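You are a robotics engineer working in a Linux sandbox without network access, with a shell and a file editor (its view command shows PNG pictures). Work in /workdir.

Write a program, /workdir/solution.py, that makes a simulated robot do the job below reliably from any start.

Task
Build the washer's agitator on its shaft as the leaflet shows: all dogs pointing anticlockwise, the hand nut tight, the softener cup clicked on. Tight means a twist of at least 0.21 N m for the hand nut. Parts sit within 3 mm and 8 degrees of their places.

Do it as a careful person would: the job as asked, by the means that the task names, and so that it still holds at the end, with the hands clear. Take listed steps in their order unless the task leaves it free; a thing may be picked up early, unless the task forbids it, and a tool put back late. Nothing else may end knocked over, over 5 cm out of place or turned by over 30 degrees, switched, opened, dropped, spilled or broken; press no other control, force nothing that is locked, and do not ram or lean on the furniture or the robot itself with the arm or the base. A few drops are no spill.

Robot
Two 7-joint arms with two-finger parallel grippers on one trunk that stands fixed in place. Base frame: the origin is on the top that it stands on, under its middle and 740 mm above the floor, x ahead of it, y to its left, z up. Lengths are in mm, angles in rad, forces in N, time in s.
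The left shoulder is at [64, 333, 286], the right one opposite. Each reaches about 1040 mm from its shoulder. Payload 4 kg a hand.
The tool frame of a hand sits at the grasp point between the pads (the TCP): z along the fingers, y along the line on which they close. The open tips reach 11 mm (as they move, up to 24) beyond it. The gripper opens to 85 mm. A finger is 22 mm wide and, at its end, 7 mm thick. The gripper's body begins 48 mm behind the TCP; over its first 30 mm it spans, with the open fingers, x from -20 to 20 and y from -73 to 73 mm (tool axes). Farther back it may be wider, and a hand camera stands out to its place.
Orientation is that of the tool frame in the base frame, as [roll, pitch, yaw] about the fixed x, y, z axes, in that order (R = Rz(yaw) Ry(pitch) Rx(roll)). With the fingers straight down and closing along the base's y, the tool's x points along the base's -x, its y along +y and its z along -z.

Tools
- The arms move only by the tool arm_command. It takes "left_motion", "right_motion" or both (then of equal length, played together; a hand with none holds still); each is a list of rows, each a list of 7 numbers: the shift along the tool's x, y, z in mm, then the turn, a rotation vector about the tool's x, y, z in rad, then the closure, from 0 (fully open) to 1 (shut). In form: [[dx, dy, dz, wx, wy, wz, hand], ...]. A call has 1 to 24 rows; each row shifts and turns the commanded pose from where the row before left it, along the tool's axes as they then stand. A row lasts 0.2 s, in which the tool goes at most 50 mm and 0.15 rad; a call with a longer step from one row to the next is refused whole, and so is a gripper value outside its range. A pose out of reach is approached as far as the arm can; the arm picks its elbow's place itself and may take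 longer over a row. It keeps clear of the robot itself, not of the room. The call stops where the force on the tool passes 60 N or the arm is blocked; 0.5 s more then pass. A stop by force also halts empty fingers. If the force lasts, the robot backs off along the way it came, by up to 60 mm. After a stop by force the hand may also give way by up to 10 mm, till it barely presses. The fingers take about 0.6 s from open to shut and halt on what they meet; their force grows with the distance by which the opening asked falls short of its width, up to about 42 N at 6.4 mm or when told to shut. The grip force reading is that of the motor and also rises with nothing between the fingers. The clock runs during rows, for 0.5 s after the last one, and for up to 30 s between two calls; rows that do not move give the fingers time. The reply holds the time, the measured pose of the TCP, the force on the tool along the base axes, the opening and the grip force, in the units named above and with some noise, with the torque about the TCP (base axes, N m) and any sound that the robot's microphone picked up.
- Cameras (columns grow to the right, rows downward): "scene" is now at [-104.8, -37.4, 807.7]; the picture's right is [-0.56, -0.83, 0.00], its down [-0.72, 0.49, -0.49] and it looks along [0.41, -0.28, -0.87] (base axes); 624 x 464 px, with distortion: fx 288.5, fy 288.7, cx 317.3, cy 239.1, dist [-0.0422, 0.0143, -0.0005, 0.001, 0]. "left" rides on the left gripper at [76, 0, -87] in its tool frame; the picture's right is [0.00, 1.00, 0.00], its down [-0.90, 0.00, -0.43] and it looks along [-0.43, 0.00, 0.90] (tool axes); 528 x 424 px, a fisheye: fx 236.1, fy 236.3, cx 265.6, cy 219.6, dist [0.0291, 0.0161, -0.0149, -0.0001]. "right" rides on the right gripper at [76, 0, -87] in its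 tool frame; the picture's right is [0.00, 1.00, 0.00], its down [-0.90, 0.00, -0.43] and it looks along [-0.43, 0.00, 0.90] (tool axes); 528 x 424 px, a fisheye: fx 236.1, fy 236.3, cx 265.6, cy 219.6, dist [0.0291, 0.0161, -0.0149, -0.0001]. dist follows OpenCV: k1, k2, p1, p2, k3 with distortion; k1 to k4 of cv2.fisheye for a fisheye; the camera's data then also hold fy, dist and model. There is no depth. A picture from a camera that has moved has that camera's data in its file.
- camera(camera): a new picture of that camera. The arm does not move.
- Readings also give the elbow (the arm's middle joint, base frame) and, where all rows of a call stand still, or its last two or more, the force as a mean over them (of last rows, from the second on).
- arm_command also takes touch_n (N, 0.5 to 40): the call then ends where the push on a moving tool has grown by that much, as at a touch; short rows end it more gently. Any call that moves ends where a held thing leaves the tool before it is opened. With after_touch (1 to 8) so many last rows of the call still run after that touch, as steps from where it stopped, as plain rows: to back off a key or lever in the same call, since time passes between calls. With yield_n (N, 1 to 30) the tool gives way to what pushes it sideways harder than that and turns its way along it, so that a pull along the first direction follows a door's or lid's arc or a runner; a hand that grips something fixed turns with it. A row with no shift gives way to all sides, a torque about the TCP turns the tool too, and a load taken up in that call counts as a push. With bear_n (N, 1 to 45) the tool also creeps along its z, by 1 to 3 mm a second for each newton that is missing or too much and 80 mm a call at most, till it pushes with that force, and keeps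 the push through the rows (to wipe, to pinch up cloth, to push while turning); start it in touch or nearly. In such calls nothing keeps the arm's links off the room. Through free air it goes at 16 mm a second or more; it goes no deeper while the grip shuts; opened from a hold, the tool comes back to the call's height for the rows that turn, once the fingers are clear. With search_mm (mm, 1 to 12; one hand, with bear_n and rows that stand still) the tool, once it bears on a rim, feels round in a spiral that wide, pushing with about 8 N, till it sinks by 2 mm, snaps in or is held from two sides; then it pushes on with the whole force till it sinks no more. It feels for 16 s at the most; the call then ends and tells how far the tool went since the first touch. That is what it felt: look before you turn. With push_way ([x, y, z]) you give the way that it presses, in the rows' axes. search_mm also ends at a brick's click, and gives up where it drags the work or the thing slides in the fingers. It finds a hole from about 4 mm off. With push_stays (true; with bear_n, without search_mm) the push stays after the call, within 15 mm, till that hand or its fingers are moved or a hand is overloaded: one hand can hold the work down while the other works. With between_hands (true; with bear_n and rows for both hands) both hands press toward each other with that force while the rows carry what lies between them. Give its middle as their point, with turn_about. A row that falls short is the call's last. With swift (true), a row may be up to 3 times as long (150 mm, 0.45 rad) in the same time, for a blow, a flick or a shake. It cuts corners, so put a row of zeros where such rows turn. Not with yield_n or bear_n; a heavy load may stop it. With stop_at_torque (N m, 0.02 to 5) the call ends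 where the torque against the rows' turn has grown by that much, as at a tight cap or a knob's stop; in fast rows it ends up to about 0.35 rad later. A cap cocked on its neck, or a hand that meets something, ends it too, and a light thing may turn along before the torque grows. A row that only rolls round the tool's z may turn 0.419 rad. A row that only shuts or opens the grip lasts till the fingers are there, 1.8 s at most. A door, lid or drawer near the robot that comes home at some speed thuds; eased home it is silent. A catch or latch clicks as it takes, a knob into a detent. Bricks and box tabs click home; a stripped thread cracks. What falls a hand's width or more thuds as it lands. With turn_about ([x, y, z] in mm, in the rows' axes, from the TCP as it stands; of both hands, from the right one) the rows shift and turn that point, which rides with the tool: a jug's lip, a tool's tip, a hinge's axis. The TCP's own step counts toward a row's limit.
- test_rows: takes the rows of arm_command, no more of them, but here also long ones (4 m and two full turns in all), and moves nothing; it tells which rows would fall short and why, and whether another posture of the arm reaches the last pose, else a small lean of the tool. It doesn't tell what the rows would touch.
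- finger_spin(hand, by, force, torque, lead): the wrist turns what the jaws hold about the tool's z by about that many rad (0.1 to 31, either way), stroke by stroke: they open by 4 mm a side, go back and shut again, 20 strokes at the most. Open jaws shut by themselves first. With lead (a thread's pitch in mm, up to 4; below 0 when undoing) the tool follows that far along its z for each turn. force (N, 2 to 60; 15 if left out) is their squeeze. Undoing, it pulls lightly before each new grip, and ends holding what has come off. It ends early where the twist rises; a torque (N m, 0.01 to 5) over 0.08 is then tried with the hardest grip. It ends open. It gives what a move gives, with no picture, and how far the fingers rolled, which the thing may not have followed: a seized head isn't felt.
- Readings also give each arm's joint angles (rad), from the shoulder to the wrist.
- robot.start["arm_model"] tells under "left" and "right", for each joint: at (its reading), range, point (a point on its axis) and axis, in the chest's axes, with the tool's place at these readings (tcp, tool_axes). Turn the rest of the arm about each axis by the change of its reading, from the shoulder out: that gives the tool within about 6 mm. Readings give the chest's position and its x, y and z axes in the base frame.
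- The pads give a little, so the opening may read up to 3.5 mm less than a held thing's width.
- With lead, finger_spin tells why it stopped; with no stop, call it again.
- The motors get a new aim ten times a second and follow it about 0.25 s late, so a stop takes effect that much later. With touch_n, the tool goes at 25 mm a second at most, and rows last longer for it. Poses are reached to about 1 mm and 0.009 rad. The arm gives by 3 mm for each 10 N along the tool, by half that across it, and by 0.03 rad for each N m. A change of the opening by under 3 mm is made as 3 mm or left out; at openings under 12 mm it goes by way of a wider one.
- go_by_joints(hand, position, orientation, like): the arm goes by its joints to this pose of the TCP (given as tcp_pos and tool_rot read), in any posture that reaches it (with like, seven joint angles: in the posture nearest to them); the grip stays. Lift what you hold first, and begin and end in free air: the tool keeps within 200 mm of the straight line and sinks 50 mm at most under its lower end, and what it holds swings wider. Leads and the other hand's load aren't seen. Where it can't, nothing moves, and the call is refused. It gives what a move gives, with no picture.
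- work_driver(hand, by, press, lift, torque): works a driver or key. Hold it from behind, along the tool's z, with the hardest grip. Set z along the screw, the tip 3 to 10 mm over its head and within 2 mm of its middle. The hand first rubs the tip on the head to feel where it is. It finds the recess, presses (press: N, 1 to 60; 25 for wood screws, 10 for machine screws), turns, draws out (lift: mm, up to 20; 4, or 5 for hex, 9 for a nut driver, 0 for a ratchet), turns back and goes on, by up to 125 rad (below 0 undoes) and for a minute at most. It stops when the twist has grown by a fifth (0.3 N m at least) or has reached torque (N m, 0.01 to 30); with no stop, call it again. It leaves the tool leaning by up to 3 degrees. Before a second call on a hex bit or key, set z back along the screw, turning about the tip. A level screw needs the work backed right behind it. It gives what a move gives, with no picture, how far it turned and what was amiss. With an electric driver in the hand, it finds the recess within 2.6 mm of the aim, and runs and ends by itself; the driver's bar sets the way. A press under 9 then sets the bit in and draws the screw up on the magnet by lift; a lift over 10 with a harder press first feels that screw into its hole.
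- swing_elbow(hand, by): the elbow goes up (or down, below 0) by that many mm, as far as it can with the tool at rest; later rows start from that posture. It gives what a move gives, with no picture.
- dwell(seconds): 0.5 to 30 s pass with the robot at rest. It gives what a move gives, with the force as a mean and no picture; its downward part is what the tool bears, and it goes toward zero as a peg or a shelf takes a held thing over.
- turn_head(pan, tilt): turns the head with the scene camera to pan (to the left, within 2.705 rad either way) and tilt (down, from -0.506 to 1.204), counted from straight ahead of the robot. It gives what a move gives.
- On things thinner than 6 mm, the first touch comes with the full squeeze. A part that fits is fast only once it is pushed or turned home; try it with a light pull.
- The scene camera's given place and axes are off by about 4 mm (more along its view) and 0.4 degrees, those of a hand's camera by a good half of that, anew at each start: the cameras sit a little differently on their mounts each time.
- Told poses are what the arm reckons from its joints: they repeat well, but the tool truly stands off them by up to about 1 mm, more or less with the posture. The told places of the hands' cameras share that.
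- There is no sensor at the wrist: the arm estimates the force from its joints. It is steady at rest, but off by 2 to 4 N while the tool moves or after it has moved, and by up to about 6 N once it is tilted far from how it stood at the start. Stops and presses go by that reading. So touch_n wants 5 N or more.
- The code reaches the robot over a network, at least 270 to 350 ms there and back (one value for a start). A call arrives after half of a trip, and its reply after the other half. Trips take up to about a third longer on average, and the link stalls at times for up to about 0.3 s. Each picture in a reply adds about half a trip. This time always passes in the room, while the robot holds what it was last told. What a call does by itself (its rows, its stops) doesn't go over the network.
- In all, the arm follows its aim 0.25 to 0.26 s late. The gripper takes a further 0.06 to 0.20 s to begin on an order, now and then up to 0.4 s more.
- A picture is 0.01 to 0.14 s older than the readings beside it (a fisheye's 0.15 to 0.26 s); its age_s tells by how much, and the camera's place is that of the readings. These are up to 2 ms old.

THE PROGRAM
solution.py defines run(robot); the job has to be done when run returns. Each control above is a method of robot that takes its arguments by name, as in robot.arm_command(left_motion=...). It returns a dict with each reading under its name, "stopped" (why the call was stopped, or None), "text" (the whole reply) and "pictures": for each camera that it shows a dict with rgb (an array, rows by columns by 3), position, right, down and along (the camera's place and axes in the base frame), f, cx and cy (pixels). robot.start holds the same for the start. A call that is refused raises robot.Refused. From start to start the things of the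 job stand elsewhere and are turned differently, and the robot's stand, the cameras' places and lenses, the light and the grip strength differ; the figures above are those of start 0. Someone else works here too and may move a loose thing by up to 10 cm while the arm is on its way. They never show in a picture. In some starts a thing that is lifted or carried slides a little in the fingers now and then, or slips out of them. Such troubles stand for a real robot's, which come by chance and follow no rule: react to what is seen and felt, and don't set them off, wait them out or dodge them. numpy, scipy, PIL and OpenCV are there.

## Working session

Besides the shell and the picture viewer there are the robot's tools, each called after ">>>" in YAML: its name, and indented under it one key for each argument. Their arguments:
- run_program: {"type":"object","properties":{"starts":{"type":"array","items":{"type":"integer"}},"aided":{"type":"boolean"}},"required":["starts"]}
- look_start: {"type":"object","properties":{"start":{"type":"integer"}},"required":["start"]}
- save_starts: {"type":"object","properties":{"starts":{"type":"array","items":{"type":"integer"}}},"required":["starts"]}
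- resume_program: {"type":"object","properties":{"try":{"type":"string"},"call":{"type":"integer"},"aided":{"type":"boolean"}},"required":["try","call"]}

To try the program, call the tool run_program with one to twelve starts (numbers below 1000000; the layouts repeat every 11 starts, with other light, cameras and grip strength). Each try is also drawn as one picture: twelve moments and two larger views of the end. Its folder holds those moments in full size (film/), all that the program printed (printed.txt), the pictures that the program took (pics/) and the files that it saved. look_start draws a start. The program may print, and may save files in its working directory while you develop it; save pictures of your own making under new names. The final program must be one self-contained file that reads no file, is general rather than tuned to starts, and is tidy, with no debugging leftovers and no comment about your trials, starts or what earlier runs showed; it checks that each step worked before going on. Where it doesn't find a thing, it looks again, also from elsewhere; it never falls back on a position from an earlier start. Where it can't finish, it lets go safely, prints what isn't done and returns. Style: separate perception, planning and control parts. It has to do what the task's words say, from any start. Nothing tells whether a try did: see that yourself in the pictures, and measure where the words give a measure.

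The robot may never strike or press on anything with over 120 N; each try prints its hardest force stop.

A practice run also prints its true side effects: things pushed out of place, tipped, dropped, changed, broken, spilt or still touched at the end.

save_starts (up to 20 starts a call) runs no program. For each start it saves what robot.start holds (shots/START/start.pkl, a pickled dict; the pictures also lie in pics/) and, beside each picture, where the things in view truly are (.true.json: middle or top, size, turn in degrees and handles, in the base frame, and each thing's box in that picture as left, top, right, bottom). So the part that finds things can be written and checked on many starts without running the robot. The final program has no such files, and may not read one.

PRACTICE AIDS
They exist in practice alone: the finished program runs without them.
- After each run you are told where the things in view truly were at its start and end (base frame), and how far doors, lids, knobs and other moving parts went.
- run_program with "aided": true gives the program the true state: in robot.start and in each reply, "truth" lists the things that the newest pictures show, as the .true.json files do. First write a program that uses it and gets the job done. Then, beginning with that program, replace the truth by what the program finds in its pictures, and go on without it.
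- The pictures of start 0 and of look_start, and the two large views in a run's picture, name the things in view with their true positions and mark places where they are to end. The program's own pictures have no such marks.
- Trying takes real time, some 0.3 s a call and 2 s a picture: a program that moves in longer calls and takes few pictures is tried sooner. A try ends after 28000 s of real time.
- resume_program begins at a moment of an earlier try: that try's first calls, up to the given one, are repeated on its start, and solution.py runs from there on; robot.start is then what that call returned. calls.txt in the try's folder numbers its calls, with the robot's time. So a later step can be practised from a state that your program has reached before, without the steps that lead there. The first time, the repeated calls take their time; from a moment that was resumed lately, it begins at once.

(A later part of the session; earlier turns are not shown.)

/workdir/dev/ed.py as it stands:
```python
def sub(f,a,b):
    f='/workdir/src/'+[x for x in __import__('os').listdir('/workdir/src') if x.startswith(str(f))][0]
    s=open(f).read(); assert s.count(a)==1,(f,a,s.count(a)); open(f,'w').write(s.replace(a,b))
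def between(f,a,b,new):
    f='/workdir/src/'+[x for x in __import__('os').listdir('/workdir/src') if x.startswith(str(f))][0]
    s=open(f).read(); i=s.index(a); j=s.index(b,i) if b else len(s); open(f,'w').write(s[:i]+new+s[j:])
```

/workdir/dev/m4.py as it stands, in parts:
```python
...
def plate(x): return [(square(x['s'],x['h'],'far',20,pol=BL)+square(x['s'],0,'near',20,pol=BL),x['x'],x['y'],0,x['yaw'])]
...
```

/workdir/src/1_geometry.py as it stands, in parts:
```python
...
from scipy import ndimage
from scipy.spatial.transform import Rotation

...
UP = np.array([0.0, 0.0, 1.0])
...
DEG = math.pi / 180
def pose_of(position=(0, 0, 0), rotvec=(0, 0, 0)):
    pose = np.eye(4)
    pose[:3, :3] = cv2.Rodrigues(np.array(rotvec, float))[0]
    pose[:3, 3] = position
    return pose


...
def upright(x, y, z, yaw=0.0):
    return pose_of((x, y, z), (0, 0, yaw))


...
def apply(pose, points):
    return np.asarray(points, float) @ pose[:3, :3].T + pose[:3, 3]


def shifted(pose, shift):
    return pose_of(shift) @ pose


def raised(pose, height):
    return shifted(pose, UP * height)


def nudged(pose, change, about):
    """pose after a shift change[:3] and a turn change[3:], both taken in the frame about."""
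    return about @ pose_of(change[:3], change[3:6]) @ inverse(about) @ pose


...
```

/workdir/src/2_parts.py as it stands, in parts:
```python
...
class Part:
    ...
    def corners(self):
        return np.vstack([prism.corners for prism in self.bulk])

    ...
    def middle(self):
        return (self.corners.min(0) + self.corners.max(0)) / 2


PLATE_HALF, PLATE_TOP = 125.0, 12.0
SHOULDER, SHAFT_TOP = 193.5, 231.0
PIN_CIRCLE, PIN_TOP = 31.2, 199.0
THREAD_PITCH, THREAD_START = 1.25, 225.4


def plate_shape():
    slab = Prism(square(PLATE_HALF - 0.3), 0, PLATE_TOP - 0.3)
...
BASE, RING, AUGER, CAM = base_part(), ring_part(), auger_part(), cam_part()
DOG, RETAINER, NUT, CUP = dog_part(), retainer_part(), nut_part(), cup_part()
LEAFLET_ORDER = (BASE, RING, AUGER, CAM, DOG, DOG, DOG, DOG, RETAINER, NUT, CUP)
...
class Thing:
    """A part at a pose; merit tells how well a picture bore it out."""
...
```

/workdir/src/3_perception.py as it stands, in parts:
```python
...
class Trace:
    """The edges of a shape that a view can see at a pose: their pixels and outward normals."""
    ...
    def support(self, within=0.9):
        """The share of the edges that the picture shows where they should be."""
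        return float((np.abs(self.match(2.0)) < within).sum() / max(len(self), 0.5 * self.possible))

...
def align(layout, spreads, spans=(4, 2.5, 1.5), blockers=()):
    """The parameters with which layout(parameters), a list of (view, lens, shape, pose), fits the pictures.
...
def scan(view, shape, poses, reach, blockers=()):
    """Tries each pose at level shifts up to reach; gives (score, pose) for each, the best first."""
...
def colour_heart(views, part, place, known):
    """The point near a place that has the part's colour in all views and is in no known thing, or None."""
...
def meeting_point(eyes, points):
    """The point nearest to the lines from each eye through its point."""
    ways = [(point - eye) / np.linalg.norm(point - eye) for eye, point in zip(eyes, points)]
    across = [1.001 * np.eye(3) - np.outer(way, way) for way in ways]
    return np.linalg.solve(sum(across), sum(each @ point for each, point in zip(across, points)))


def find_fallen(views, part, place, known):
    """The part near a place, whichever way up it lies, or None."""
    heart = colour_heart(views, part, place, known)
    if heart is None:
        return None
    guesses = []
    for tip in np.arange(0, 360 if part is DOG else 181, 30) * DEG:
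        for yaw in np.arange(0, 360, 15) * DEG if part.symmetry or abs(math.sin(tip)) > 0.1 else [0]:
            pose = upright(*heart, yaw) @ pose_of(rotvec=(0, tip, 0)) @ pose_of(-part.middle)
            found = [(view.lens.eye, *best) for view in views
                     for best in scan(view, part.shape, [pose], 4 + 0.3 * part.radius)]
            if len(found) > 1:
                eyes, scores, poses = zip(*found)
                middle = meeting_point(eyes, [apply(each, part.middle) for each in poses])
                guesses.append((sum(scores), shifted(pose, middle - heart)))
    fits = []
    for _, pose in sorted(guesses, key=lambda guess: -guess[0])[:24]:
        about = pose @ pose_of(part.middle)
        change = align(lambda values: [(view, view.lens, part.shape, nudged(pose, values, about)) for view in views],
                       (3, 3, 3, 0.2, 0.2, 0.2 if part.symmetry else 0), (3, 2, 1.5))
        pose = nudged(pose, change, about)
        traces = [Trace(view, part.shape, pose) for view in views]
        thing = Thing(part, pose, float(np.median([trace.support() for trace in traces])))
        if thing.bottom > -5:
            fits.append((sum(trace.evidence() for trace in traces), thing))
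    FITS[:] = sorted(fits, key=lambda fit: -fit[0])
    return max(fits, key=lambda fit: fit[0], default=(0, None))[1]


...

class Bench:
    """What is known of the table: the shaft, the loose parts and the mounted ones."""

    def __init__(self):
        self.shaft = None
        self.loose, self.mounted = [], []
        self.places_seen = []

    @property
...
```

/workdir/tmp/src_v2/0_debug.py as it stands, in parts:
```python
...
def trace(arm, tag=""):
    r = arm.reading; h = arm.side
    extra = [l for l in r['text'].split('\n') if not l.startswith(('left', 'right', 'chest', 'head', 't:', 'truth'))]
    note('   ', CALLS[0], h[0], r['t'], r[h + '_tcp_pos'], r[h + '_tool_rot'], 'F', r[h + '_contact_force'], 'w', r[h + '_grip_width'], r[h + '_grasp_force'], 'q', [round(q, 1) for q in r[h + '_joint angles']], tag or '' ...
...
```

```bash
cd /workdir; cat src/6_job.py
```

```text
# ======================================================================================================
# The job
# ======================================================================================================

TRIES = 6
NUT_TORQUE = 0.45
PARKING = {"left": tool_down((300, 600, 400), 45 * DEG), "right": tool_down((330, -580, 420), -45 * DEG)}
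LOOKOUTS = [tool_down(position, heading * DEG) for position, heading in (
    ((250, -200, 400), 15), ((200, 80, 400), 20), ((210, -540, 400), -20))]
MORE_LOOKOUTS = [tool_down(position, heading * DEG) for position, heading in (
    ((330, -400, 380), -10), ((340, -60, 380), 45), ((230, 130, 380), 90), ((130, -60, 400), 110),
    ((120, -560, 420), -70))]
SHAFT_STANDS = (-75, 76), (0, 0), (75, 76)
# Shifts and turns with which a part that has stuck is tried again.
JIGGLES = [(0, 0, 0)] + [(*radius * direction(k * 2.4)[:2], (-1) ** k * radius * 2.5 * DEG)
                         for k, radius in enumerate(0.5 * np.sqrt(np.arange(1, 19)))]


class Impossible(Exception):
    """The job cannot be finished."""


@dataclass(eq=False)
class Load:
    """A part in a hand, with its pose in the tool frame."""
    arm: Arm
    part: Part
    grip: np.ndarray
    width: float

    @property
    def pose(self):
        return self.arm.pose @ self.grip

    @property
    def held(self):
        return self.arm.width > 0.5 * self.width

    def tool_for(self, pose):
        return pose @ inverse(self.grip)

    def check_held(self):
        if not self.held:
            raise Setback(f"the {self.part.name} is not in the hand")


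class Job:
    def __init__(self, robot):
        self.robot = robot
        self.arms = {side: Arm(robot, side) for side in (BUILDER, HELPER)}
        self.builder = self.arms[BUILDER]
        self.linkages = {side: arm.linkage for side, arm in self.arms.items()}
        self.bench = Bench()
        self.load = None
        self.failed_grasps = []
        self.begun = False      # whether the part that is due may be on the shaft already

    # ---- finding things

    def survey(self):
        """Finds the shaft and the parts, and measures how the builder's camera sits."""
        self.arms[HELPER].travel(PARKING[HELPER])
        arm, views, plate = self.builder, [], None
        arm.set_opening(85)
        for lookout in LOOKOUTS + MORE_LOOKOUTS:
            if plate is None or len(views) < len(LOOKOUTS):
                arm.travel(lookout)
                views.append(arm.look())
                found = find_plate(views[-1]) if plate is None else None
                plate = found[0] if found and found[1] > 0.6 else plate
        if plate is None:
            raise Impossible("the shaft's plate was not found")
        if min(apart(plate, upright(*foot, 0)) for foot in ARM_FOOT.values()) < BASE.radius + 40:
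            raise Impossible("an arm's foot stands where the vaned base has to go")
        self.bench.shaft = plate
        close_views = list(self.shaft_views(260, (-75, 76), (-75, 0), (0, 0), (75, 0), (75, 76)))
        self.leave_shaft()
        error, self.bench.shaft, support = calibrate(views + close_views, plate)
        arm.mount = arm.mount @ error
        note("calibration", error[:3, 3].round(2), self.bench.shaft[:2, 3].round(2), round(yaw_of(self.bench.shaft) / DEG, 2), round(support, 2))
        if support < 0.5:
            raise Impossible("the shaft could not be measured")
        for view in views:
            view.lens = Lens(view.lens.picture, view.tool @ arm.mount)
            self.bench.update(view)
        self.search(self.bench.due, MORE_LOOKOUTS)
        note("map", [(t.part.name, t.middle[:2].round().tolist(), round(t.merit, 2)) for t in self.bench.loose])

    def shaft_views(self, height, *stands):
        """Pictures of the shaft from above, each with a twist of the wrist in degrees and a step back from it."""
        arm, shaft = self.builder, self.bench.shaft[:3, 3]
        for twist, back in stands:
            heading = arm.linkage.bearing(shaft) + twist * DEG
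            self.go_over_shaft(tool_down(shaft + UP * height - back * direction(heading), heading))
            yield arm.look()

    def go_over_shaft(self, tool):
        """Brings the builder's empty hand to a pose above the agitator."""
        arm = self.builder
        self.make_way_for(arm)
        arm.rise_to(tool[2, 3])
        if apart(arm.aim, tool) > 130 or np.linalg.norm(turn_between(arm.aim, tool)) > 1.7:
            self.leave_shaft()
            arm.travel(staging_pose(raised(tool, max(TRAVEL_HEIGHTS[0] - tool[2, 3], 0)), arm.linkage))
        arm.go(raised(tool, max(arm.aim[2, 3] - tool[2, 3], 0)))
        arm.go(tool)

    def leave_shaft(self):
        arm = self.builder
        if apart(arm.aim, self.bench.shaft) < 130:
            arm.rise_to(TRAVEL_HEIGHTS[0])
            arm.go(staging_pose(arm.aim, arm.linkage))

    def search(self, parts, lookouts):
        """Looks from one place after another while any of the parts is missing."""
        for lookout in lookouts:
            if set(parts) & set(self.bench.missing):
                self.make_way_for(self.builder)
                self.builder.travel(lookout)
                self.bench.update(self.builder.look())
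                note("searched", [(t.part.name, t.middle[:2].round().tolist(), round(t.merit, 2)) for t in self.bench.loose])

    def views_round(self, place):
        """Close pictures of a place from several sides."""
        arm = self.builder
        self.make_way_for(arm)
        for tool in plan_stands(place, [Obstacle(block) for block in self.bench.blocks()], arm.linkage):
            overhead = arm.linkage.overhead(tool)
            if apart(tool, self.bench.shaft) < 130:
                self.go_over_shaft(overhead)
            else:
                self.leave_shaft()
                arm.travel(overhead)
            arm.set_opening(85)
            arm.go(tool)
            yield arm.look()
            arm.go(overhead)

    # ---- taking parts

    def seats(self, part):
        return seat_choices(part, self.bench.shaft, self.bench.free_pins() if part is DOG else ())

    def seat_for(self, part, grip):
        return plan_seat(grip, self.seats(part), self.builder.linkage)

    def grasp_for(self, thing):
        obstacles = [Obstacle(block) for block in self.bench.blocks(but=thing)]
        grasps = plan_grasps(thing, obstacles, self.linkages, lambda grip: self.seat_for(thing.part, grip) is not None)
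        return next((grasp for grasp in grasps if not any(grasp.like(failed) for failed in self.failed_grasps)), None)

    def choose_grasp(self, part):
        self.search([part], LOOKOUTS + MORE_LOOKOUTS)
        things = [thing for thing in self.bench.loose if thing.part is part]
        if not things:
            raise Setback(f"the {part.name} was not found")
        grasps = list(filter(None, map(self.grasp_for, things)))
        if not grasps:
            self.failed_grasps.clear()
            raise Setback(f"no way was found to take the {part.name}")
        return min(grasps, key=lambda grasp: grasp.cost + 100 * max(0.8 - grasp.thing.merit, 0))

    def approach(self, part):
        """Brings a hand over a part; gives the grasp as planned from there."""
        self.leave_shaft()
        for _ in range(TRIES):
            planned = self.choose_grasp(part)
            arm = self.arms[planned.side]
            note("approach", part.name, planned.side, planned.tool[:3, 3].round(1), round(yaw_of(planned.tool) / DEG), round(planned.cost, 1), planned.for_mounting)
            self.make_way_for(arm)
            self.failed_grasps.append(planned)
            overhead = arm.linkage.overhead(planned.tool)
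            arm.travel(overhead)
            arm.set_opening(planned.opening)
            arm.go(raised(planned.tool, LOOK_HEIGHT))
            self.failed_grasps.remove(planned)
            planned.thing.seen_from = 1000
            self.bench.update(arm.look())
            near = [thing for thing in self.bench.loose if thing.part is part and thing.seen_from < 400
                    and np.linalg.norm(thing.middle - planned.thing.middle) < 14]
            grasp = self.grasp_for(near[0]) if near else None
            if grasp and grasp.side == planned.side:
                if np.linalg.norm(turn_between(planned.tool, grasp.tool)) > 0.3:
                    arm.go(overhead)
                    arm.travel(arm.linkage.overhead(grasp.tool))
                return grasp
            note("not there", [(t.part.name, t.middle[:2].round().tolist(), round(t.merit, 2)) for t in self.bench.loose])
            if not near:
                self.bench.forget(planned.thing)
            arm.go(overhead)
        raise Setback(f"the {part.name} was not where it had been seen")

    def make_way_for(self, arm):
        for other in self.arms.values():
            if other is not arm and apart(other.aim, PARKING[other.side]) > 10:
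                other.rise_to(TRAVEL_HEIGHTS[1])
                other.travel(PARKING[other.side])

    def close_on(self, grasp):
        """Comes down round a part and shuts the fingers on it."""
        arm, tool, name = self.arms[grasp.side], grasp.tool, grasp.thing.part.name
        corners = apply(inverse(tool) @ grasp.thing.pose, grasp.thing.part.corners)
        above = tool @ pose_of((0, 0, max(corners[:, 2].min() - finger_reach(grasp.width), -25) - 12))
        arm.set_opening(grasp.opening)
        arm.go(raised(above, arm.aim[2, 3] - above[2, 3]))
        arm.move(above, 12, touch_n=TOUCH)
        arm.settle(above, within=0.6)
        if not arm.move(arm.aim @ inverse(above) @ tool, 4, touch_n=TOUCH) and arm.pose[2, 3] > tool[2, 3] + 2:
            raise Setback(f"the fingers met something on the way to the {name}")
        arm.set_opening(0)
        if abs(arm.width - grasp.width) > 4:
            raise Setback(f"the fingers did not close on the {name}")
        self.load = Load(arm, grasp.thing.part, inverse(arm.pose) @ grasp.thing.pose, grasp.width)

    def pick(self, grasp):
        """Takes a part up; tells whether it is held so that it can be mounted."""
        thing = grasp.thing
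        self.failed_grasps.append(grasp)
        self.close_on(grasp)
        load, arm = self.load, self.load.arm
        if grasp.for_mounting:
            view = arm.look()
            held = fit_on_table(view, thing, 8)
            if not held:
                self.load = None
                raise Setback(f"the {thing.part.name} is not seen between the fingers")
            load.grip = inverse(view.tool) @ held.pose
            note("grip", thing.part.name, load.grip[:3, 3].round(2), round(yaw_of(load.grip) / DEG, 1), round(held.merit, 2), "moved", (held.pose - thing.pose)[:2, 3].round(2))
        self.bench.forget(thing)
        self.failed_grasps.remove(grasp)
        arm.go(raised(arm.aim, 20), 10)
        load.check_held()
        return grasp.for_mounting and self.seat_for(thing.part, load.grip) is not None

    def fetch(self, part):
        """Gets the part into the builder's hand, by way of a better place if need be."""
        for _ in range(TRIES):
            if self.pick(self.approach(part)):
                return
            self.set_down()
        raise Setback(f"the {part.name} could not be taken the right way")

    def carry(self, tool):
        """Brings the hand with its load over a pose."""
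        load, arm = self.load, self.load.arm
        points = np.vstack([hand_points(arm.width), apply(load.grip, load.part.filling)])
        obstacles = [Obstacle(block) for block in self.bench.blocks()]
        path = plan_carry(arm.aim, tool, points, obstacles, Obstacle(self.bench.table), arm.linkage)
        note("carry", [round(p[2, 3]) for p in path])
        if not arm.follow(path, 22):
            raise Setback(f"the arm was stopped while it carried the {load.part.name}")
        load.check_held()

    def recheck_grip(self):
        """Looks at the load and allows for a slide in the fingers; tells whether there was one."""
        load = self.load
        grip = fit_in_hand(load.arm.look(), load.part, load.grip)
        note("recheck", None if grip is None else ((grip - load.grip)[:3, 3].round(1), (turn_between(load.grip, grip) / DEG).round(1)))
        if grip is not None:
            load.grip = grip
        return grip is not None

    def set_down(self):
        """Puts the load on a free piece of the table, as near upright as the hand can lean there."""
        load, arm = self.load, self.load.arm
        obstacles = [Obstacle(block) for block in self.bench.blocks()]
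        places = free_places(load.part.radius, obstacles, Obstacle(self.bench.table), self.linkages)
        tools = (plan_set_down(load.part, load.grip, lean, places, obstacles, arm.linkage)
                 for lean in (righting_lean(load.grip)[0], lean_of(arm.aim)))
        tool = next((tool for tool in tools if tool is not None), None)
        if tool is None:
            raise Impossible("there is no free place on the table")
        note("set down", tool[:3, 3].round(), [round(x / DEG) for x in righting_lean(load.grip)])
        self.carry(tool)
        arm.go(raised(tool, 20), 20)
        arm.lower(22, 3)
        self.bench.loose.append(Thing(load.part, tool @ load.grip, seen_from=1000))
        self.let_go(min(load.width + 14, 85))
        arm.rise_to(tool[2, 3] + 60, 15)
        arm.go(tool_down((*tool[:2, 3], TRAVEL_HEIGHTS[1]), yaw_of(tool)))

    def let_go(self, opening):
        self.load.arm.set_opening(opening)
        self.load = None

    # ---- mounting parts

    def slide_on(self, seat, height):
        """Lowers the load from a height along its guide, shifting it a little wherever it sticks."""
        load, arm, part = self.load, self.builder, self.load.part
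        for count, (dx, dy, turn) in enumerate(JIGGLES):
            above = shifted(seat, (dx, dy, height - part.seat)) @ upright(0, 0, 0, turn * (part.symmetry == 4))
            arm.go(load.tool_for(above), 15)
            arm.settle(load.tool_for(above), load.grip[:3, 3])
            load.check_held()
            lowest = max(part.seat - 2, SHAFT_TOP - 45 - (arm.pose - load.pose)[2, 3])
            free = arm.lower(height - lowest, 4, 12)
            home = (THREAD_START if part is NUT else part.seat) + HEIGHT_TOLERANCE
            note("lowered", part.name, (load.pose - seat)[:3, 3].round(1), round(load.pose[2, 3], 1), free)
            if not free and load.pose[2, 3] > home and count % 6 == 0:
                self.recheck_grip()
            height = load.pose[2, 3]
            if free or height < home or (count > 1 and height < part.guided):
                return
            height += 3
            arm.rise_to(arm.aim[2, 3] + 3)
        raise Setback(f"the {part.name} would not go on")

    def tighten(self, seat):
        """Screws the nut down from where it rests on the thread."""
        arm, height = self.builder, self.load.pose[2, 3]
        self.load = None

        def hold():
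            return tool_down((*seat[:2, 3], height + NUT.tips[0] + finger_reach(NUT.width)), yaw_of(arm.aim))

        if arm.pose[2, 3] > hold()[2, 3] + 2:
            arm.set_opening(NUT.opening)
            arm.go(hold())
            arm.set_opening(0)
        arm.press(5, 0.6)
        for _ in range(TRIES):
            angle, tight = arm.spin(20, NUT_TORQUE)
            note("spin", angle, tight)
            height = max(height - angle / TURN * THREAD_PITCH, NUT.seat)
            arm.go(hold())
            if tight:
                return
        raise Setback("the hand nut did not come tight")

    def click_on(self):
        """Presses the cup home and tries it with a light pull."""
        arm = self.builder
        for force in (22, 35):
            arm.press(force, 1.6)
            if not arm.move(raised(arm.aim, 6), 1, touch_n=TOUCH):
                return
            arm.lower(8)
        raise Setback("the softener cup did not click on")

    def put_on(self, seat, height):
        """Slides the load to its seat, fastens it if it has a fastening, and lets go."""
        part, arm = self.load.part, self.builder
        self.slide_on(seat, height)
        if part is NUT:
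            self.tighten(seat)
        else:
            if part is CUP:
                self.click_on()
            self.let_go(part.width + (5 if part is DOG else 10))
        arm.rise_to(max(arm.aim[2, 3] + 45, SHAFT_TOP + 45), 20)

    def take_again(self, thing, seat):
        """Takes hold of a part that is on its guide but not as it should be."""
        grasp = plan_regrasp(thing, self.builder.linkage)
        note("take again", thing.part.name, (thing.pose - seat)[:3, 3].round(1), round(wrap(yaw_of(thing.pose) - yaw_of(seat)) / DEG, 1))
        self.go_over_shaft(raised(grasp.tool, max(SHAFT_TOP + 45 - grasp.tool[2, 3], 45)))
        self.close_on(grasp)

    def find_on_shaft(self, part, seats):
        """Looks for a part on or over one of the seats, first from where the hand is; gives it and the seat."""
        seats = seats if part is DOG else seats[:1]
        views = self.shaft_views(max(SHAFT_TOP, part.seat + part.height) + 45, *SHAFT_STANDS)
        if len(seats) == 1 and apart(self.builder.aim, self.bench.shaft) < 50:
            views = itertools.chain([self.builder.look()], views)
        for view in views:
            thing = fit_on_shaft(view, part, seats, self.bench.mounted)
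            if thing:
                seat = nearest_seat(thing, seats)
                note("confirm", part.name, (thing.pose - seat)[:3, 3].round(1), round(wrap(yaw_of(thing.pose) - yaw_of(seat)) / DEG, 1), round(thing.merit, 2))
                if thing.pose[2, 3] < part.guided:
                    thing.pose[:2, 3] = seat[:2, 3]
                return thing, seat
            note("not on shaft", part.name)
        return None, None

    def dogs_in_place(self):
        """Looks at the mounted dogs again; the first that has swung or gone is due once more."""
        seats = seat_choices(DOG, self.bench.shaft, self.bench.pins())
        unsure = [thing for thing in self.bench.mounted if thing.part is DOG]
        for view in self.shaft_views(SHAFT_TOP + 45, *SHAFT_STANDS):
            fits = {}
            for dog in unsure:
                others = [thing for thing in self.bench.mounted if thing is not dog]
                fits[dog] = fit_on_shaft(view, DOG, [nearest_seat(dog, seats)], others)
                fit, seat = fits[dog], nearest_seat(dog, seats); note("dog check", fit and ((fit.pose - seat)[:3, 3].round(1), round(wrap(yaw_of(fit.pose) - yaw_of(seat)) / DEG, 1), round(fit.merit, 2)), round(yaw_of(seat) / DEG))
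            unsure = [dog for dog, fit in fits.items() if not (fit and is_seated(fit, nearest_seat(dog, seats)))]
            if all(fits.values()):
                break
        if unsure:
            self.bench.mounted.remove(unsure[0])
            self.begun = True
        return not unsure

    def add(self, part):
        """One try at mounting the part that is due, from wherever it is."""
        thing, seat = self.find_on_shaft(part, self.seats(part)) if self.begun else (None, None)
        if thing is None:
            self.begun = False
            if part is RETAINER and not self.dogs_in_place():
                return
            self.fetch(part)
            seat = self.seat_for(part, self.load.grip)
            self.begun = True
            self.carry(self.load.tool_for(seat))
            self.recheck_grip()
            self.put_on(seat, part.entry + 4)
        elif part in (NUT, CUP) or not is_seated(thing, seat):
            self.take_again(thing, seat)
            self.put_on(seat, thing.pose[2, 3])
        thing, seat = self.find_on_shaft(part, [seat])
        if not (thing and is_seated(thing, seat)):
            raise Setback(f"the {part.name} is not seen in its seat")
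        self.bench.mounted.append(Thing(part, seat))
        self.begun = False

    # ---- the whole

    def put_back(self):
        """Puts the load on the table, unless it is fast on the shaft."""
        load = self.load
        lift = SHAFT_TOP + CARRY_MARGIN - load.pose[2, 3]
        if lift > 0 and apart(load.pose, self.bench.shaft) < 40 and not load.arm.lower(-lift, 4, 12):
            self.let_go(load.part.width + 8)
        else:
            self.set_down()
            self.begun = False

    def recover(self):
        """Gets the hands empty and up after a setback, and looks at what lies under them."""
        if self.load and self.load.held:
            self.put_back()
        if self.load:
            self.begun = apart(self.load.pose, self.bench.shaft) < 60
            self.load = None
        for arm in self.arms.values():
            if arm.closure == 1:
                arm.set_opening(arm.width + 10)
            if arm.aim[2, 3] < TRAVEL_HEIGHTS[1]:
                arm.rise_to(TRAVEL_HEIGHTS[1] + 20, 20)
                self.bench.update(arm.look())

    def build(self):
        self.survey()
        tries, shaken = collections.Counter(), False
        while self.bench.due:
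            part = self.bench.due[0]
            tries[part] += 1
            if tries[part] > TRIES + 3 * LEAFLET_ORDER.count(part):
                raise Impossible(f"the {part.name} could not be mounted")
            try:
                if shaken:
                    self.recover()
                shaken = False
                self.add(part)
            except Setback as setback:
                print(f"Trying again: {setback}.")
                note("SETBACK", setback)
                shaken = True
        self.leave_shaft()


def run(robot):
    job = Job(robot)
    try:
        job.build()
        print("The agitator is built.")
    except (Impossible, Setback) as reason:
        print(f"Stopped: {reason}. Not mounted: {', '.join(part.name for part in job.bench.due)}.")
    job.builder.travel(PARKING[BUILDER])
```

```bash
cd /workdir; cat dev/ed.py dev/build.sh; cat dev/x_tip.py; cat dev/t33.py; sed -n 1,200p dev/t26.py; cat dev/lib.py; ls runs | tail -30; grep -l "approach .* left" runs/028*/trace.txt
```

```text
def sub(f,a,b):
    f='/workdir/src/'+[x for x in __import__('os').listdir('/workdir/src') if x.startswith(str(f))][0]
    s=open(f).read(); assert s.count(a)==1,(f,a,s.count(a)); open(f,'w').write(s.replace(a,b))
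def between(f,a,b,new):
    f='/workdir/src/'+[x for x in __import__('os').listdir('/workdir/src') if x.startswith(str(f))][0]
    s=open(f).read(); i=s.index(a); j=s.index(b,i) if b else len(s); open(f,'w').write(s[:i]+new+s[j:])
#!/bin/bash
# dev build: with trace notes; $1 = optional experiment file
cd /workdir; cat src/1_*.py src/2_*.py src/3_*.py src/4_*.py src/5_*.py src/6_*.py > solution.py; printf '\n\n' >> solution.py
[ -n "$1" ] && cat dev/$1 >> solution.py
cat src/0_debug.py >> solution.py
python3 -c "import ast;ast.parse(open('/workdir/solution.py').read())" && python3 -m pyflakes solution.py 2>/dev/null; wc -l solution.py
def lay(job, thing, pinch_index, sense, pick_lean, place_lean):
    """dev: tips a standing or lying part over by a controlled amount; gives the pose it was let go in"""
    global righting_lean
    part = thing.part; pinch = part.pinches[pinch_index]; arm = job.builder
    hs = list(pinch_headings(thing, pinch))
    b = arm.linkage.bearing(thing.middle)
    heading = hs[sense] if len(hs) == 2 else min(hs, key=lambda h: abs(wrap(h - b)))
    tool = tool_down(apply(thing.pose, pinch.point), heading, pick_lean * DEG) @ pose_of((0, 0, 3 - finger_reach(pinch.width)))
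    if arm.linkage.posture(tool) is None or arm.linkage.overhead(tool) is None or clearance(apply(tool, hand_points(pinch.width + 10)), [Obstacle(x) for x in job.bench.blocks(but=thing)]) < 2: return None
    g = Grasp(thing, BUILDER, tool, pinch.width, pinch.width + 10, 0, False)
    job.leave_shaft(); arm.travel(arm.linkage.overhead(tool)); arm.go(raised(tool, 60))
    job.pick(g)
    old = righting_lean; righting_lean = lambda grip: (place_lean * DEG, 0)
    try: job.set_down()
    finally: righting_lean = old
    return job.bench.loose[-1]
def run(robot):
    job = Job(robot); job.survey(); arm = job.builder
    for part in (BASE, RING, AUGER, CAM): job.add(part)
    def record(t):
        for v in job.views_round(t.middle): note("FALLEN", t.part.name, t.middle.round().tolist())
        q = min(LAST_TRUTH(), key=lambda q: np.linalg.norm(np.array(q['centre']) - t.middle)); note("TRUTH", q['centre'], q['yaw'], q['tilt'], "expected", t.pose.round(3).tolist())
    for k, t in enumerate([t for t in job.bench.loose if t.part is DOG] + [t for t in job.bench.loose if t.part is NUT]):
        try:
            job.leave_shaft(); job.builder.travel(tool_down(t.middle + UP * 250, arm.linkage.bearing(t.middle))); arm.go(raised(arm.aim, -110)); v = arm.look(); arm.go(raised(arm.aim, 110))
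            f = fit_on_table(v, t, 10)
            if not f: continue
            t.pose = f.pose
            n = lay(job, t, 1 if t.part is DOG else 0, k % 2, 20, -67)
            if n: record(n)
        except (Setback, Impossible) as s:
            note("SETBACK", s); job.recover()
def LAST_TRUTH():
    import pickle
    with open("looks.pkl", "rb") as f:
        try:
            while True: L = pickle.load(f)
        except EOFError: return L['truth']
from t26 import *
def att(t):
    R=t.pose[:3,:3]; u=R[2]  # world up in the part frame
    return 'up' if u[2]>.8 else 'down' if u[2]<-.8 else ('side' if t.part is not DOG else 'A' if u[0]<-.7 else 'B' if u[0]>.7 else '?')
if __name__=='__main__':
  ims=[]
  for run,part,q,c,vs in fallen(sys.argv[1:]):
    t0=time.time(); t=find_fallen(vs,part,c,[])
    if t is None: print(run,part.name,None); continue
    alt=[(att(f),round(e)) for e,f in FITS if np.linalg.norm(turn_between(f.pose,t.pose))>.8 and (part.symmetry or f.pose[:3,2]@t.pose[:3,2]<.7)][:2]
    print(run,part.name,q and (q['centre'],q['tilt']),'->',t.middle.round(1),att(t),t.pose[2,:3].round(2),'bottom',round(t.bottom,1),'merit',round(t.merit,2),'ev',round(FITS[0][0]),alt,round(time.time()-t0,1))
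    ims+=([draw(v,[(part.shape,t.pose)],200) for v in vs]+[np.zeros((200,200,3),np.uint8)]*3)[:3]
  save('../tmp/a.png',grid(ims,9))
from lib import *
import re
def fallen(runs):
    for run in runs:
        G={}
        for l,L in events(run,'FALLEN'):
            nm,c=re.match(r'FALLEN (.*) (\[.*\])',l).groups(); G.setdefault((nm,c),[]).append(L)
        for (nm,c),Ls in G.items():
            part=[p for p in LEAFLET_ORDER if p.name==nm][0]; c=np.array(eval(c))
            q=[q for L in Ls for q in L['truth'] if np.linalg.norm(np.array(q['centre'])-c)<6]
            yield run,part,(q[0] if q else None),c,[lookview(run,L) for L in Ls]
def crop(v,c,r,size=200):
    p=v.lens.project(np.array([c]))[0]; half=max(12,np.abs(v.lens.project(c+r*np.r_[np.eye(3),-np.eye(3)])-p).max()*1.3); k=size/2/half
    return cv2.warpAffine(np.clip(v.rgb,0,255).astype(np.uint8),np.array([[k,0,size/2-k*p[0]],[0,k,size/2-k*p[1]]]),(size,size),flags=cv2.INTER_CUBIC)
if __name__=='__main__':
    ims=[]
    for run,part,q,c,vs in fallen(sys.argv[1:]):
        print(run,part.name,q and (q['centre'],q['yaw'],q['tilt'],q['foot_top_z'])); ims+=[crop(v,c,max(part.radius,part.height/2)*1.1) for v in vs]
    save('../tmp/a.png',grid(ims,6))
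import glob, json, pickle, sys, time
for _f in sorted(glob.glob('/workdir/src/[0-9]*.py')): exec(compile(open(_f).read(),_f,'exec'))
def save(p,rgb): cv2.imwrite(p,np.ascontiguousarray(np.clip(rgb,0,255).astype(np.uint8)[:,:,::-1]))
def grid(ims,cols):
    ims=list(ims)
    while len(ims)%cols: ims.append(ims[0]*0)
    return np.vstack([np.hstack(ims[i:i+cols]) for i in range(0,len(ims),cols)])
def loadpic(png):
    p=json.load(open(png[:-4]+'.json')); p['rgb']=cv2.imread(png)[:,:,::-1].copy(); return p
MOUNT=pose_from_axes((76,0,-87),[(0,1,0),(-.9026,0,-.4305),(-.4305,0,.9026)])
def loadview(png,width=85,mount=np.zeros(6),gains=None):
    p=loadpic(png); tool=None
    if p['model']=='fisheye': tool=pose_from_axes(p['position'],[p[a] for a in ('right','down','along')])@inverse(MOUNT)
    return View(p,mount,gains,tool,width)
ER=np.array([.99,.14,.9,.0034,.002,.004])
NAMES={'vaned base':BASE,'thrust ring':RING,'spiral auger':AUGER,'drive cam':CAM,'agitator dog':DOG,'dog retainer':RETAINER,'hand nut':NUT,'softener cup':CUP}
def truth(s):
    T={}
    for c in ('scene','left','right'):
        for t in json.load(open(f'/workdir/shots/{s%11}/pics/000_{c}.true.json'))['things']:
            if t['name'] in NAMES: T[(t['name'],tuple(t['centre']))]=t
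    return list(T.values())
def draw(view,items,size=400,blockers=(),full=False):
    trs=[Trace(view,sh,p,blockers=blockers) for sh,p in items]
    allp=np.vstack([t.pixels for t in trs]+[np.zeros((0,2))])
    if full or not len(allp): c0=np.array(view.free.shape[::-1])/2; half=c0[0]
    else: c0=(allp.min(0)+allp.max(0))/2; half=max(15,np.abs(allp-c0).max()*1.25)
    k=size/2/half; M=np.array([[k,0,size/2-k*c0[0]],[0,k,size/2-k*c0[1]]])
    src=np.clip(view.rgb,0,255).astype(np.uint8); src[view.free==0]=(src[view.free==0]*.7+[30,0,30]).astype(np.uint8)
    im=cv2.warpAffine(src,M,(size,size),flags=cv2.INTER_CUBIC)
    for t in trs:
        o=t.match(2.)
        for p,d in zip(t.pixels,o): cv2.circle(im,tuple((((p-c0)*k+size/2)*16).astype(int)),18,(0,255,0) if abs(d)<.9 else (255,0,0),-1,16,4)
    return im
def runviews(run,mount=np.zeros(6)):
    fs=[f for f in sorted(glob.glob(f'/workdir/runs/{run}/pics/*_right.png'),key=lambda f:int(f.split('/')[-1].split('_')[0])) if '/000_' not in f]
    return fs,loadview(fs[0]).gains
def looks(run):
    out=[]
    with open(f'/workdir/runs/{run}/looks.pkl','rb') as f:
        while True:
            try: out.append(pickle.load(f))
            except EOFError: break
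    fs=[f for f in sorted(glob.glob(f'/workdir/runs/{run}/pics/*.png'),key=lambda f:int(f.split('/')[-1].split('_')[0])) if '/000_' not in f]
    for L,f in zip(out,fs[len(fs)-len(out):]): L['file']=f
    return out
def lookview(run,L,mount=None):
    p=loadpic(L['file'])
    return View(p,L['tool'],L['mount'] if mount is None else mount,L['width'],L['gains'])
def at(run,call): return lookview(run,[L for L in looks(run) if L['call']==call][0])
def startview(s,side):
    st=pickle.load(open(f'/workdir/shots/{s}/start.pkl','rb')); p=st['pictures'][side]
    told=pose_from_axes(p['position'],[p[a] for a in ('right','down','along')])
    return View(p,told@inverse(MOUNT),MOUNT,85)
def truepose(q):
    part=NAMES[q['name']]; return upright(*q['centre'][:2],q['foot_top_z'][0],q['yaw']*DEG)@pose_of(-part.middle*(1,1,0))
def events(run,kinds):
    LL={L['call']:L for L in looks(run)}; last=None
    for l in open(f'/workdir/runs/{run}/trace.txt').read().split('\n'):
        if l.startswith('    look'): last=LL[int(l.split()[1])]
        if l.startswith(kinds): yield l,last
def shaft_of(run):
    import re
    l=[l for l in open(f'/workdir/runs/{run}/trace.txt') if l.startswith('calib')][0]; n=[float(x) for x in re.findall(r'-?\d+\.?\d*',l)]
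    return upright(n[3],n[4],0,n[5]*DEG)
RUNS=lambda pat:[d.split('/')[-1] for d in sorted(glob.glob('/workdir/runs/'+pat))]
025_start17
025_start18
025_start19
025_start20
025_start21
026_start14
026_start16
026_start19
026_start21
027_start12
027_start18
028_start44
028_start45
028_start46
028_start47
028_start49
028_start50
028_start51
028_start52
028_start53
028_start54
029_start54
030_start50
031_start50
032_start45
032_start51
032_start53
033_start44
033_start50
033_start51
runs/028_start46/trace.txt
runs/028_start52/trace.txt
```

```bash
cd /workdir/dev; cp -r ../src ../tmp/src_v3; cat > e1.py <<'EOF'
from ed import *
sub(1,"from scipy.spatial.transform import Rotation","from scipy.spatial import ConvexHull\nfrom scipy.spatial.transform import Rotation")
sub(2,'''        return (self.corners.min(0) + self.corners.max(0)) / 2
''','''        return (self.corners.min(0) + self.corners.max(0)) / 2

    @functools.cached_property
    def resting_faces(self):
        """Outward normals of the faces on which it can lie."""
        planes = ConvexHull(self.corners - self.middle).equations
        normals, offsets = planes[:, :3], planes[:, 3]
        feet = -normals * offsets[:, None]
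        return normals[(feet @ normals.T + offsets).max(1) < 1e-6]
''')
between(3,"def find_fallen(","class Bench:",'''def sweep_attitudes(views, part, heart):
    """Poses of the part near a point, any way up, that agree with the views; the best first."""
    guesses = []
    for tip in np.arange(0, {DOG: 360, RING: 91}.get(part, 181), 30) * DEG:
        for yaw in np.arange(0, 360, 15) * DEG if part.symmetry or abs(math.sin(tip)) > 0.1 else [0]:
            pose = upright(*heart, yaw) @ pose_of(rotvec=(0, tip, 0)) @ pose_of(-part.middle)
            found = [(view.lens.eye, *best) for view in views
                     for best in scan(view, part.shape, [pose], 4 + 0.3 * part.radius)]
            if len(found) > 1:
                eyes, scores, poses = zip(*found)
                middle = meeting_point(eyes, [apply(each, part.middle) for each in poses])
                guesses.append((sum(scores), shifted(pose, middle - heart)))
    return [pose for _, pose in sorted(guesses, key=lambda guess: -guess[0])]


def laid_flat(thing):
    """The nearest pose in which the thing would rest on the table or on the plate."""
    faces = thing.part.resting_faces @ thing.pose[:3, :3].T
    face = faces[faces[:, 2].argmin()]
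    turn = np.cross(UP, face) / np.sinc(math.acos(min(-face[2], 1)) / math.pi)
    pose = nudged(thing.pose, (0, 0, 0, *turn), pose_of(thing.middle))
    bottom = Thing(thing.part, pose).bottom
    return raised(pose, PLATE_TOP * (bottom > PLATE_TOP / 2) - bottom)


def fit_in_views(views, part, pose, spreads):
    """The evidence for the best fit of the part near a pose, and that fit."""
    about = pose_of(apply(pose, part.middle))
    change = align(lambda values: [(view, view.lens, part.shape, nudged(pose, values, about)) for view in views],
                   spreads, (3, 2, 1.5))
    pose = nudged(pose, change, about)
    traces = [Trace(view, part.shape, pose) for view in views]
    return sum(trace.evidence() for trace in traces), Thing(part, pose, np.median([t.support() for t in traces]))


def find_fallen(views, part, place, others, guesses=()):
    """The part near a place, whichever way up it lies, or None. To rest flat counts as likelier than to lean."""
    heart = colour_heart(views, part, place, others)
    if heart is None:
        return None
    fits = []
    for pose in [*guesses, *sweep_attitudes(views, part, heart)[:20]]:
        evidence, thing = fit_in_views(views, part, pose, (3, 3, 3, 0.2, 0.2, 0.2))
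        fits.append((0.85 * evidence, thing))
        fits.append(fit_in_views(views, part, laid_flat(thing), (3, 3, 0, 0, 0, 0.2)))
    fits = [fit for fit in fits if fit[1].bottom > -5 and fit[1].merit > part.least_merit]
    FITS[:] = sorted(fits, key=lambda fit: -fit[0])
    return max(fits, key=lambda fit: fit[0], default=(0, None))[1]


FITS = []


''')
EOF
python3 e1.py; python3 t33.py 033_start44 033_start51 033_start50 027_start12 027_start18; python3 - <<'EOF'
from lib import *
for p in set(LEAFLET_ORDER): print(p.name, np.unique(p.resting_faces.round(2),axis=0).tolist()[:8], len(np.unique(p.resting_faces.round(2),axis=0)))
EOF
```

```text
033_start44 dog ([167.0, 42.0, 5.0], 90) -> [167.8  41.8   7.2] A [-0.95 -0.05  0.31] bottom -1.4 merit 0.77 ev 124 [('B', 121), ('B', 120)] 1.3
033_start44 dog ([268.0, 82.0, 5.0], 90) -> [268.6  81.5   7.3] A [-0.96 -0.   -0.29] bottom -1.5 merit 0.88 ev 105 [('A', 101), ('B', 101)] 1.3
033_start44 dog ([329.0, 43.0, 5.0], 90) -> [329.5  43.4   6.5] A [-0.97 -0.23 -0.12] bottom -0.6 merit 0.68 ev 118 [('B', 114), ('B', 114)] 1.2
033_start44 dog ([292.0, 182.0, 5.0], 90) -> [291.5 182.5   5.9] B [ 0.94 -0.17  0.28] bottom -1.7 merit 0.84 ev 135 [('A', 130), ('A', 129)] 1.3
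033_start44 hand nut ([374.0, -42.0, 15.0], 90) -> [373.8 -41.   16. ] side [-1.  0. -0.] bottom 0.0 merit 0.76 ev 128 [] 0.8
033_start51 dog None -> [185.7  45.3   5.8] A [-0.95 -0.01  0.3 ] bottom -3.0 merit 0.77 ev 127 [('B', 127), ('B', 122)] 1.3
033_start51 dog ([369.0, -21.0, 5.0], 90) -> [368.6 -21.    4.7] B [ 0.97 -0.25  0.  ] bottom 0.0 merit 0.81 ev 133 [('A', 125), ('A', 124)] 1.2
033_start51 dog ([250.0, -40.0, 9.0], 0) -> [249.1 -40.    9. ] up [-0. -0.  1.] bottom -0.0 merit 0.98 ev 199 [('down', 88), ('down', 86)] 1.2
033_start51 dog ([348.0, 180.0, 5.0], 90) -> [347.6 179.6   4.7] B [ 0.97 -0.25  0.  ] bottom 0.0 merit 0.8 ev 141 [('A', 115), ('A', 108)] 1.3
033_start50 dog ([290.0, -20.0, 9.0], 0) -> [290.  -20.4   9.3] up [ 0.05 -0.01  1.  ] bottom 0.1 merit 0.9 ev 196 [('down', 123), ('down', 123)] 1.2
033_start50 dog ([191.0, -40.0, 9.0], 0) -> [190.1 -40.1   9. ] up [0. 0. 1.] bottom 0.0 merit 0.76 ev 166 [('down', 73), ('down', 73)] 1.2
027_start12 drive cam None
027_start12 dog ([340.0, 74.0, 5.0], 90) -> [338.9  72.6   4.4] A [-0.96 -0.25 -0.14] bottom -3.2 merit 0.88 ev 137 [('B', 117), ('B', 116)] 1.2
027_start12 dog ([333.0, -47.0, 9.0], 180) -> [331.9 -48.3   9.2] down [-0.05 -0.01 -1.  ] bottom -0.0 merit 0.95 ev 199 [('up', 144), ('up', 144)] 1.3
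027_start12 dog ([284.0, -10.0, 9.0], 0) -> [282.8 -11.3   9. ] up [0. 0. 1.] bottom 0.0 merit 0.95 ev 199 [('down', 110), ('down', 110)] 1.3
027_start18 dog ([51.0, 36.0, 5.0], 90) -> [50.5 36.   4.7] B [ 1.   -0.08  0.01] bottom -1.4 merit 0.94 ev 154 [('A', 145), ('A', 145)] 1.3
027_start18 dog ([161.0, -1.0, 5.0], 90) -> [160.1  -1.7   5.3] A [-0.99 -0.17  0.  ] bottom 0.0 merit 0.95 ev 170 [('B', 151), ('B', 151)] 1.3
027_start18 retainer ([366.0, -70.0, 8.0], 180) -> [365.1 -69.5   8. ] down [ 0. -0. -1.] bottom 0.0 merit 1.0 ev 239 [('up', 128), ('up', 127)] 1.2
027_start18 hand nut ([237.0, 56.0, 9.0], 180) -> [236.   56.2   8.5] down [-0. -0. -1.] bottom 0.0 merit 0.86 ev 212 [('up', 161), ('up', 141)] 0.8
027_start18 softener cup ([417.0, 160.0, 51.0], 150) -> [416.2 159.9  51. ] down [-0.5   0.   -0.87] bottom 0.0 merit 0.98 ev 179 [] 1.7
vaned base [[-0.85, 0.0, 0.53], [-0.78, -0.32, 0.53], [-0.78, 0.32, 0.53], [-0.6, -0.6, 0.53], [-0.6, 0.6, 0.53], [-0.32, -0.78, 0.53], [-0.32, 0.78, 0.53], [-0.0, -0.85, 0.53]] 18
thrust ring [[-1.0, -0.0, -0.0], [-0.92, -0.38, -0.0], [-0.92, 0.38, 0.0], [-0.71, -0.71, 0.0], [-0.71, 0.71, 0.0], [-0.38, -0.92, -0.0], [-0.38, 0.92, -0.0], [-0.0, -1.0, 0.0]] 18
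softener cup [[-1.0, 0.0, -0.0], [-0.92, -0.38, 0.0], [-0.92, 0.38, -0.0], [-0.71, -0.71, 0.0], [-0.71, 0.71, 0.0], [-0.5, 0.0, 0.87], [-0.46, -0.19, 0.87], [-0.46, 0.19, 0.87]] 34
dog [[-0.97, 0.25, 0.0], [-0.0, -0.0, -1.0], [0.0, 0.0, 1.0], [0.08, -1.0, 0.0], [0.99, 0.17, -0.0]] 5
retainer [[0.0, 0.0, -1.0], [-0.0, 0.0, 1.0]] 2
hand nut [[-1.0, 0.0, -0.0], [-0.92, -0.38, 0.0], [-0.92, 0.38, 0.0], [-0.71, -0.71, 0.0], [-0.71, 0.71, 0.0], [-0.38, -0.92, -0.0], [-0.38, 0.92, -0.0], [-0.0, -1.0, 0.0]] 18
drive cam [[0.0, 0.0, -1.0], [-0.0, 0.0, 1.0]] 2
auger [[-1.0, -0.0, -0.0], [-0.92, -0.38, 0.0], [-0.92, 0.38, -0.0], [-0.82, -0.0, 0.58], [-0.75, -0.31, 0.58], [-0.75, 0.31, 0.58], [-0.71, -0.71, 0.0], [-0.71, 0.71, 0.0]] 34
```

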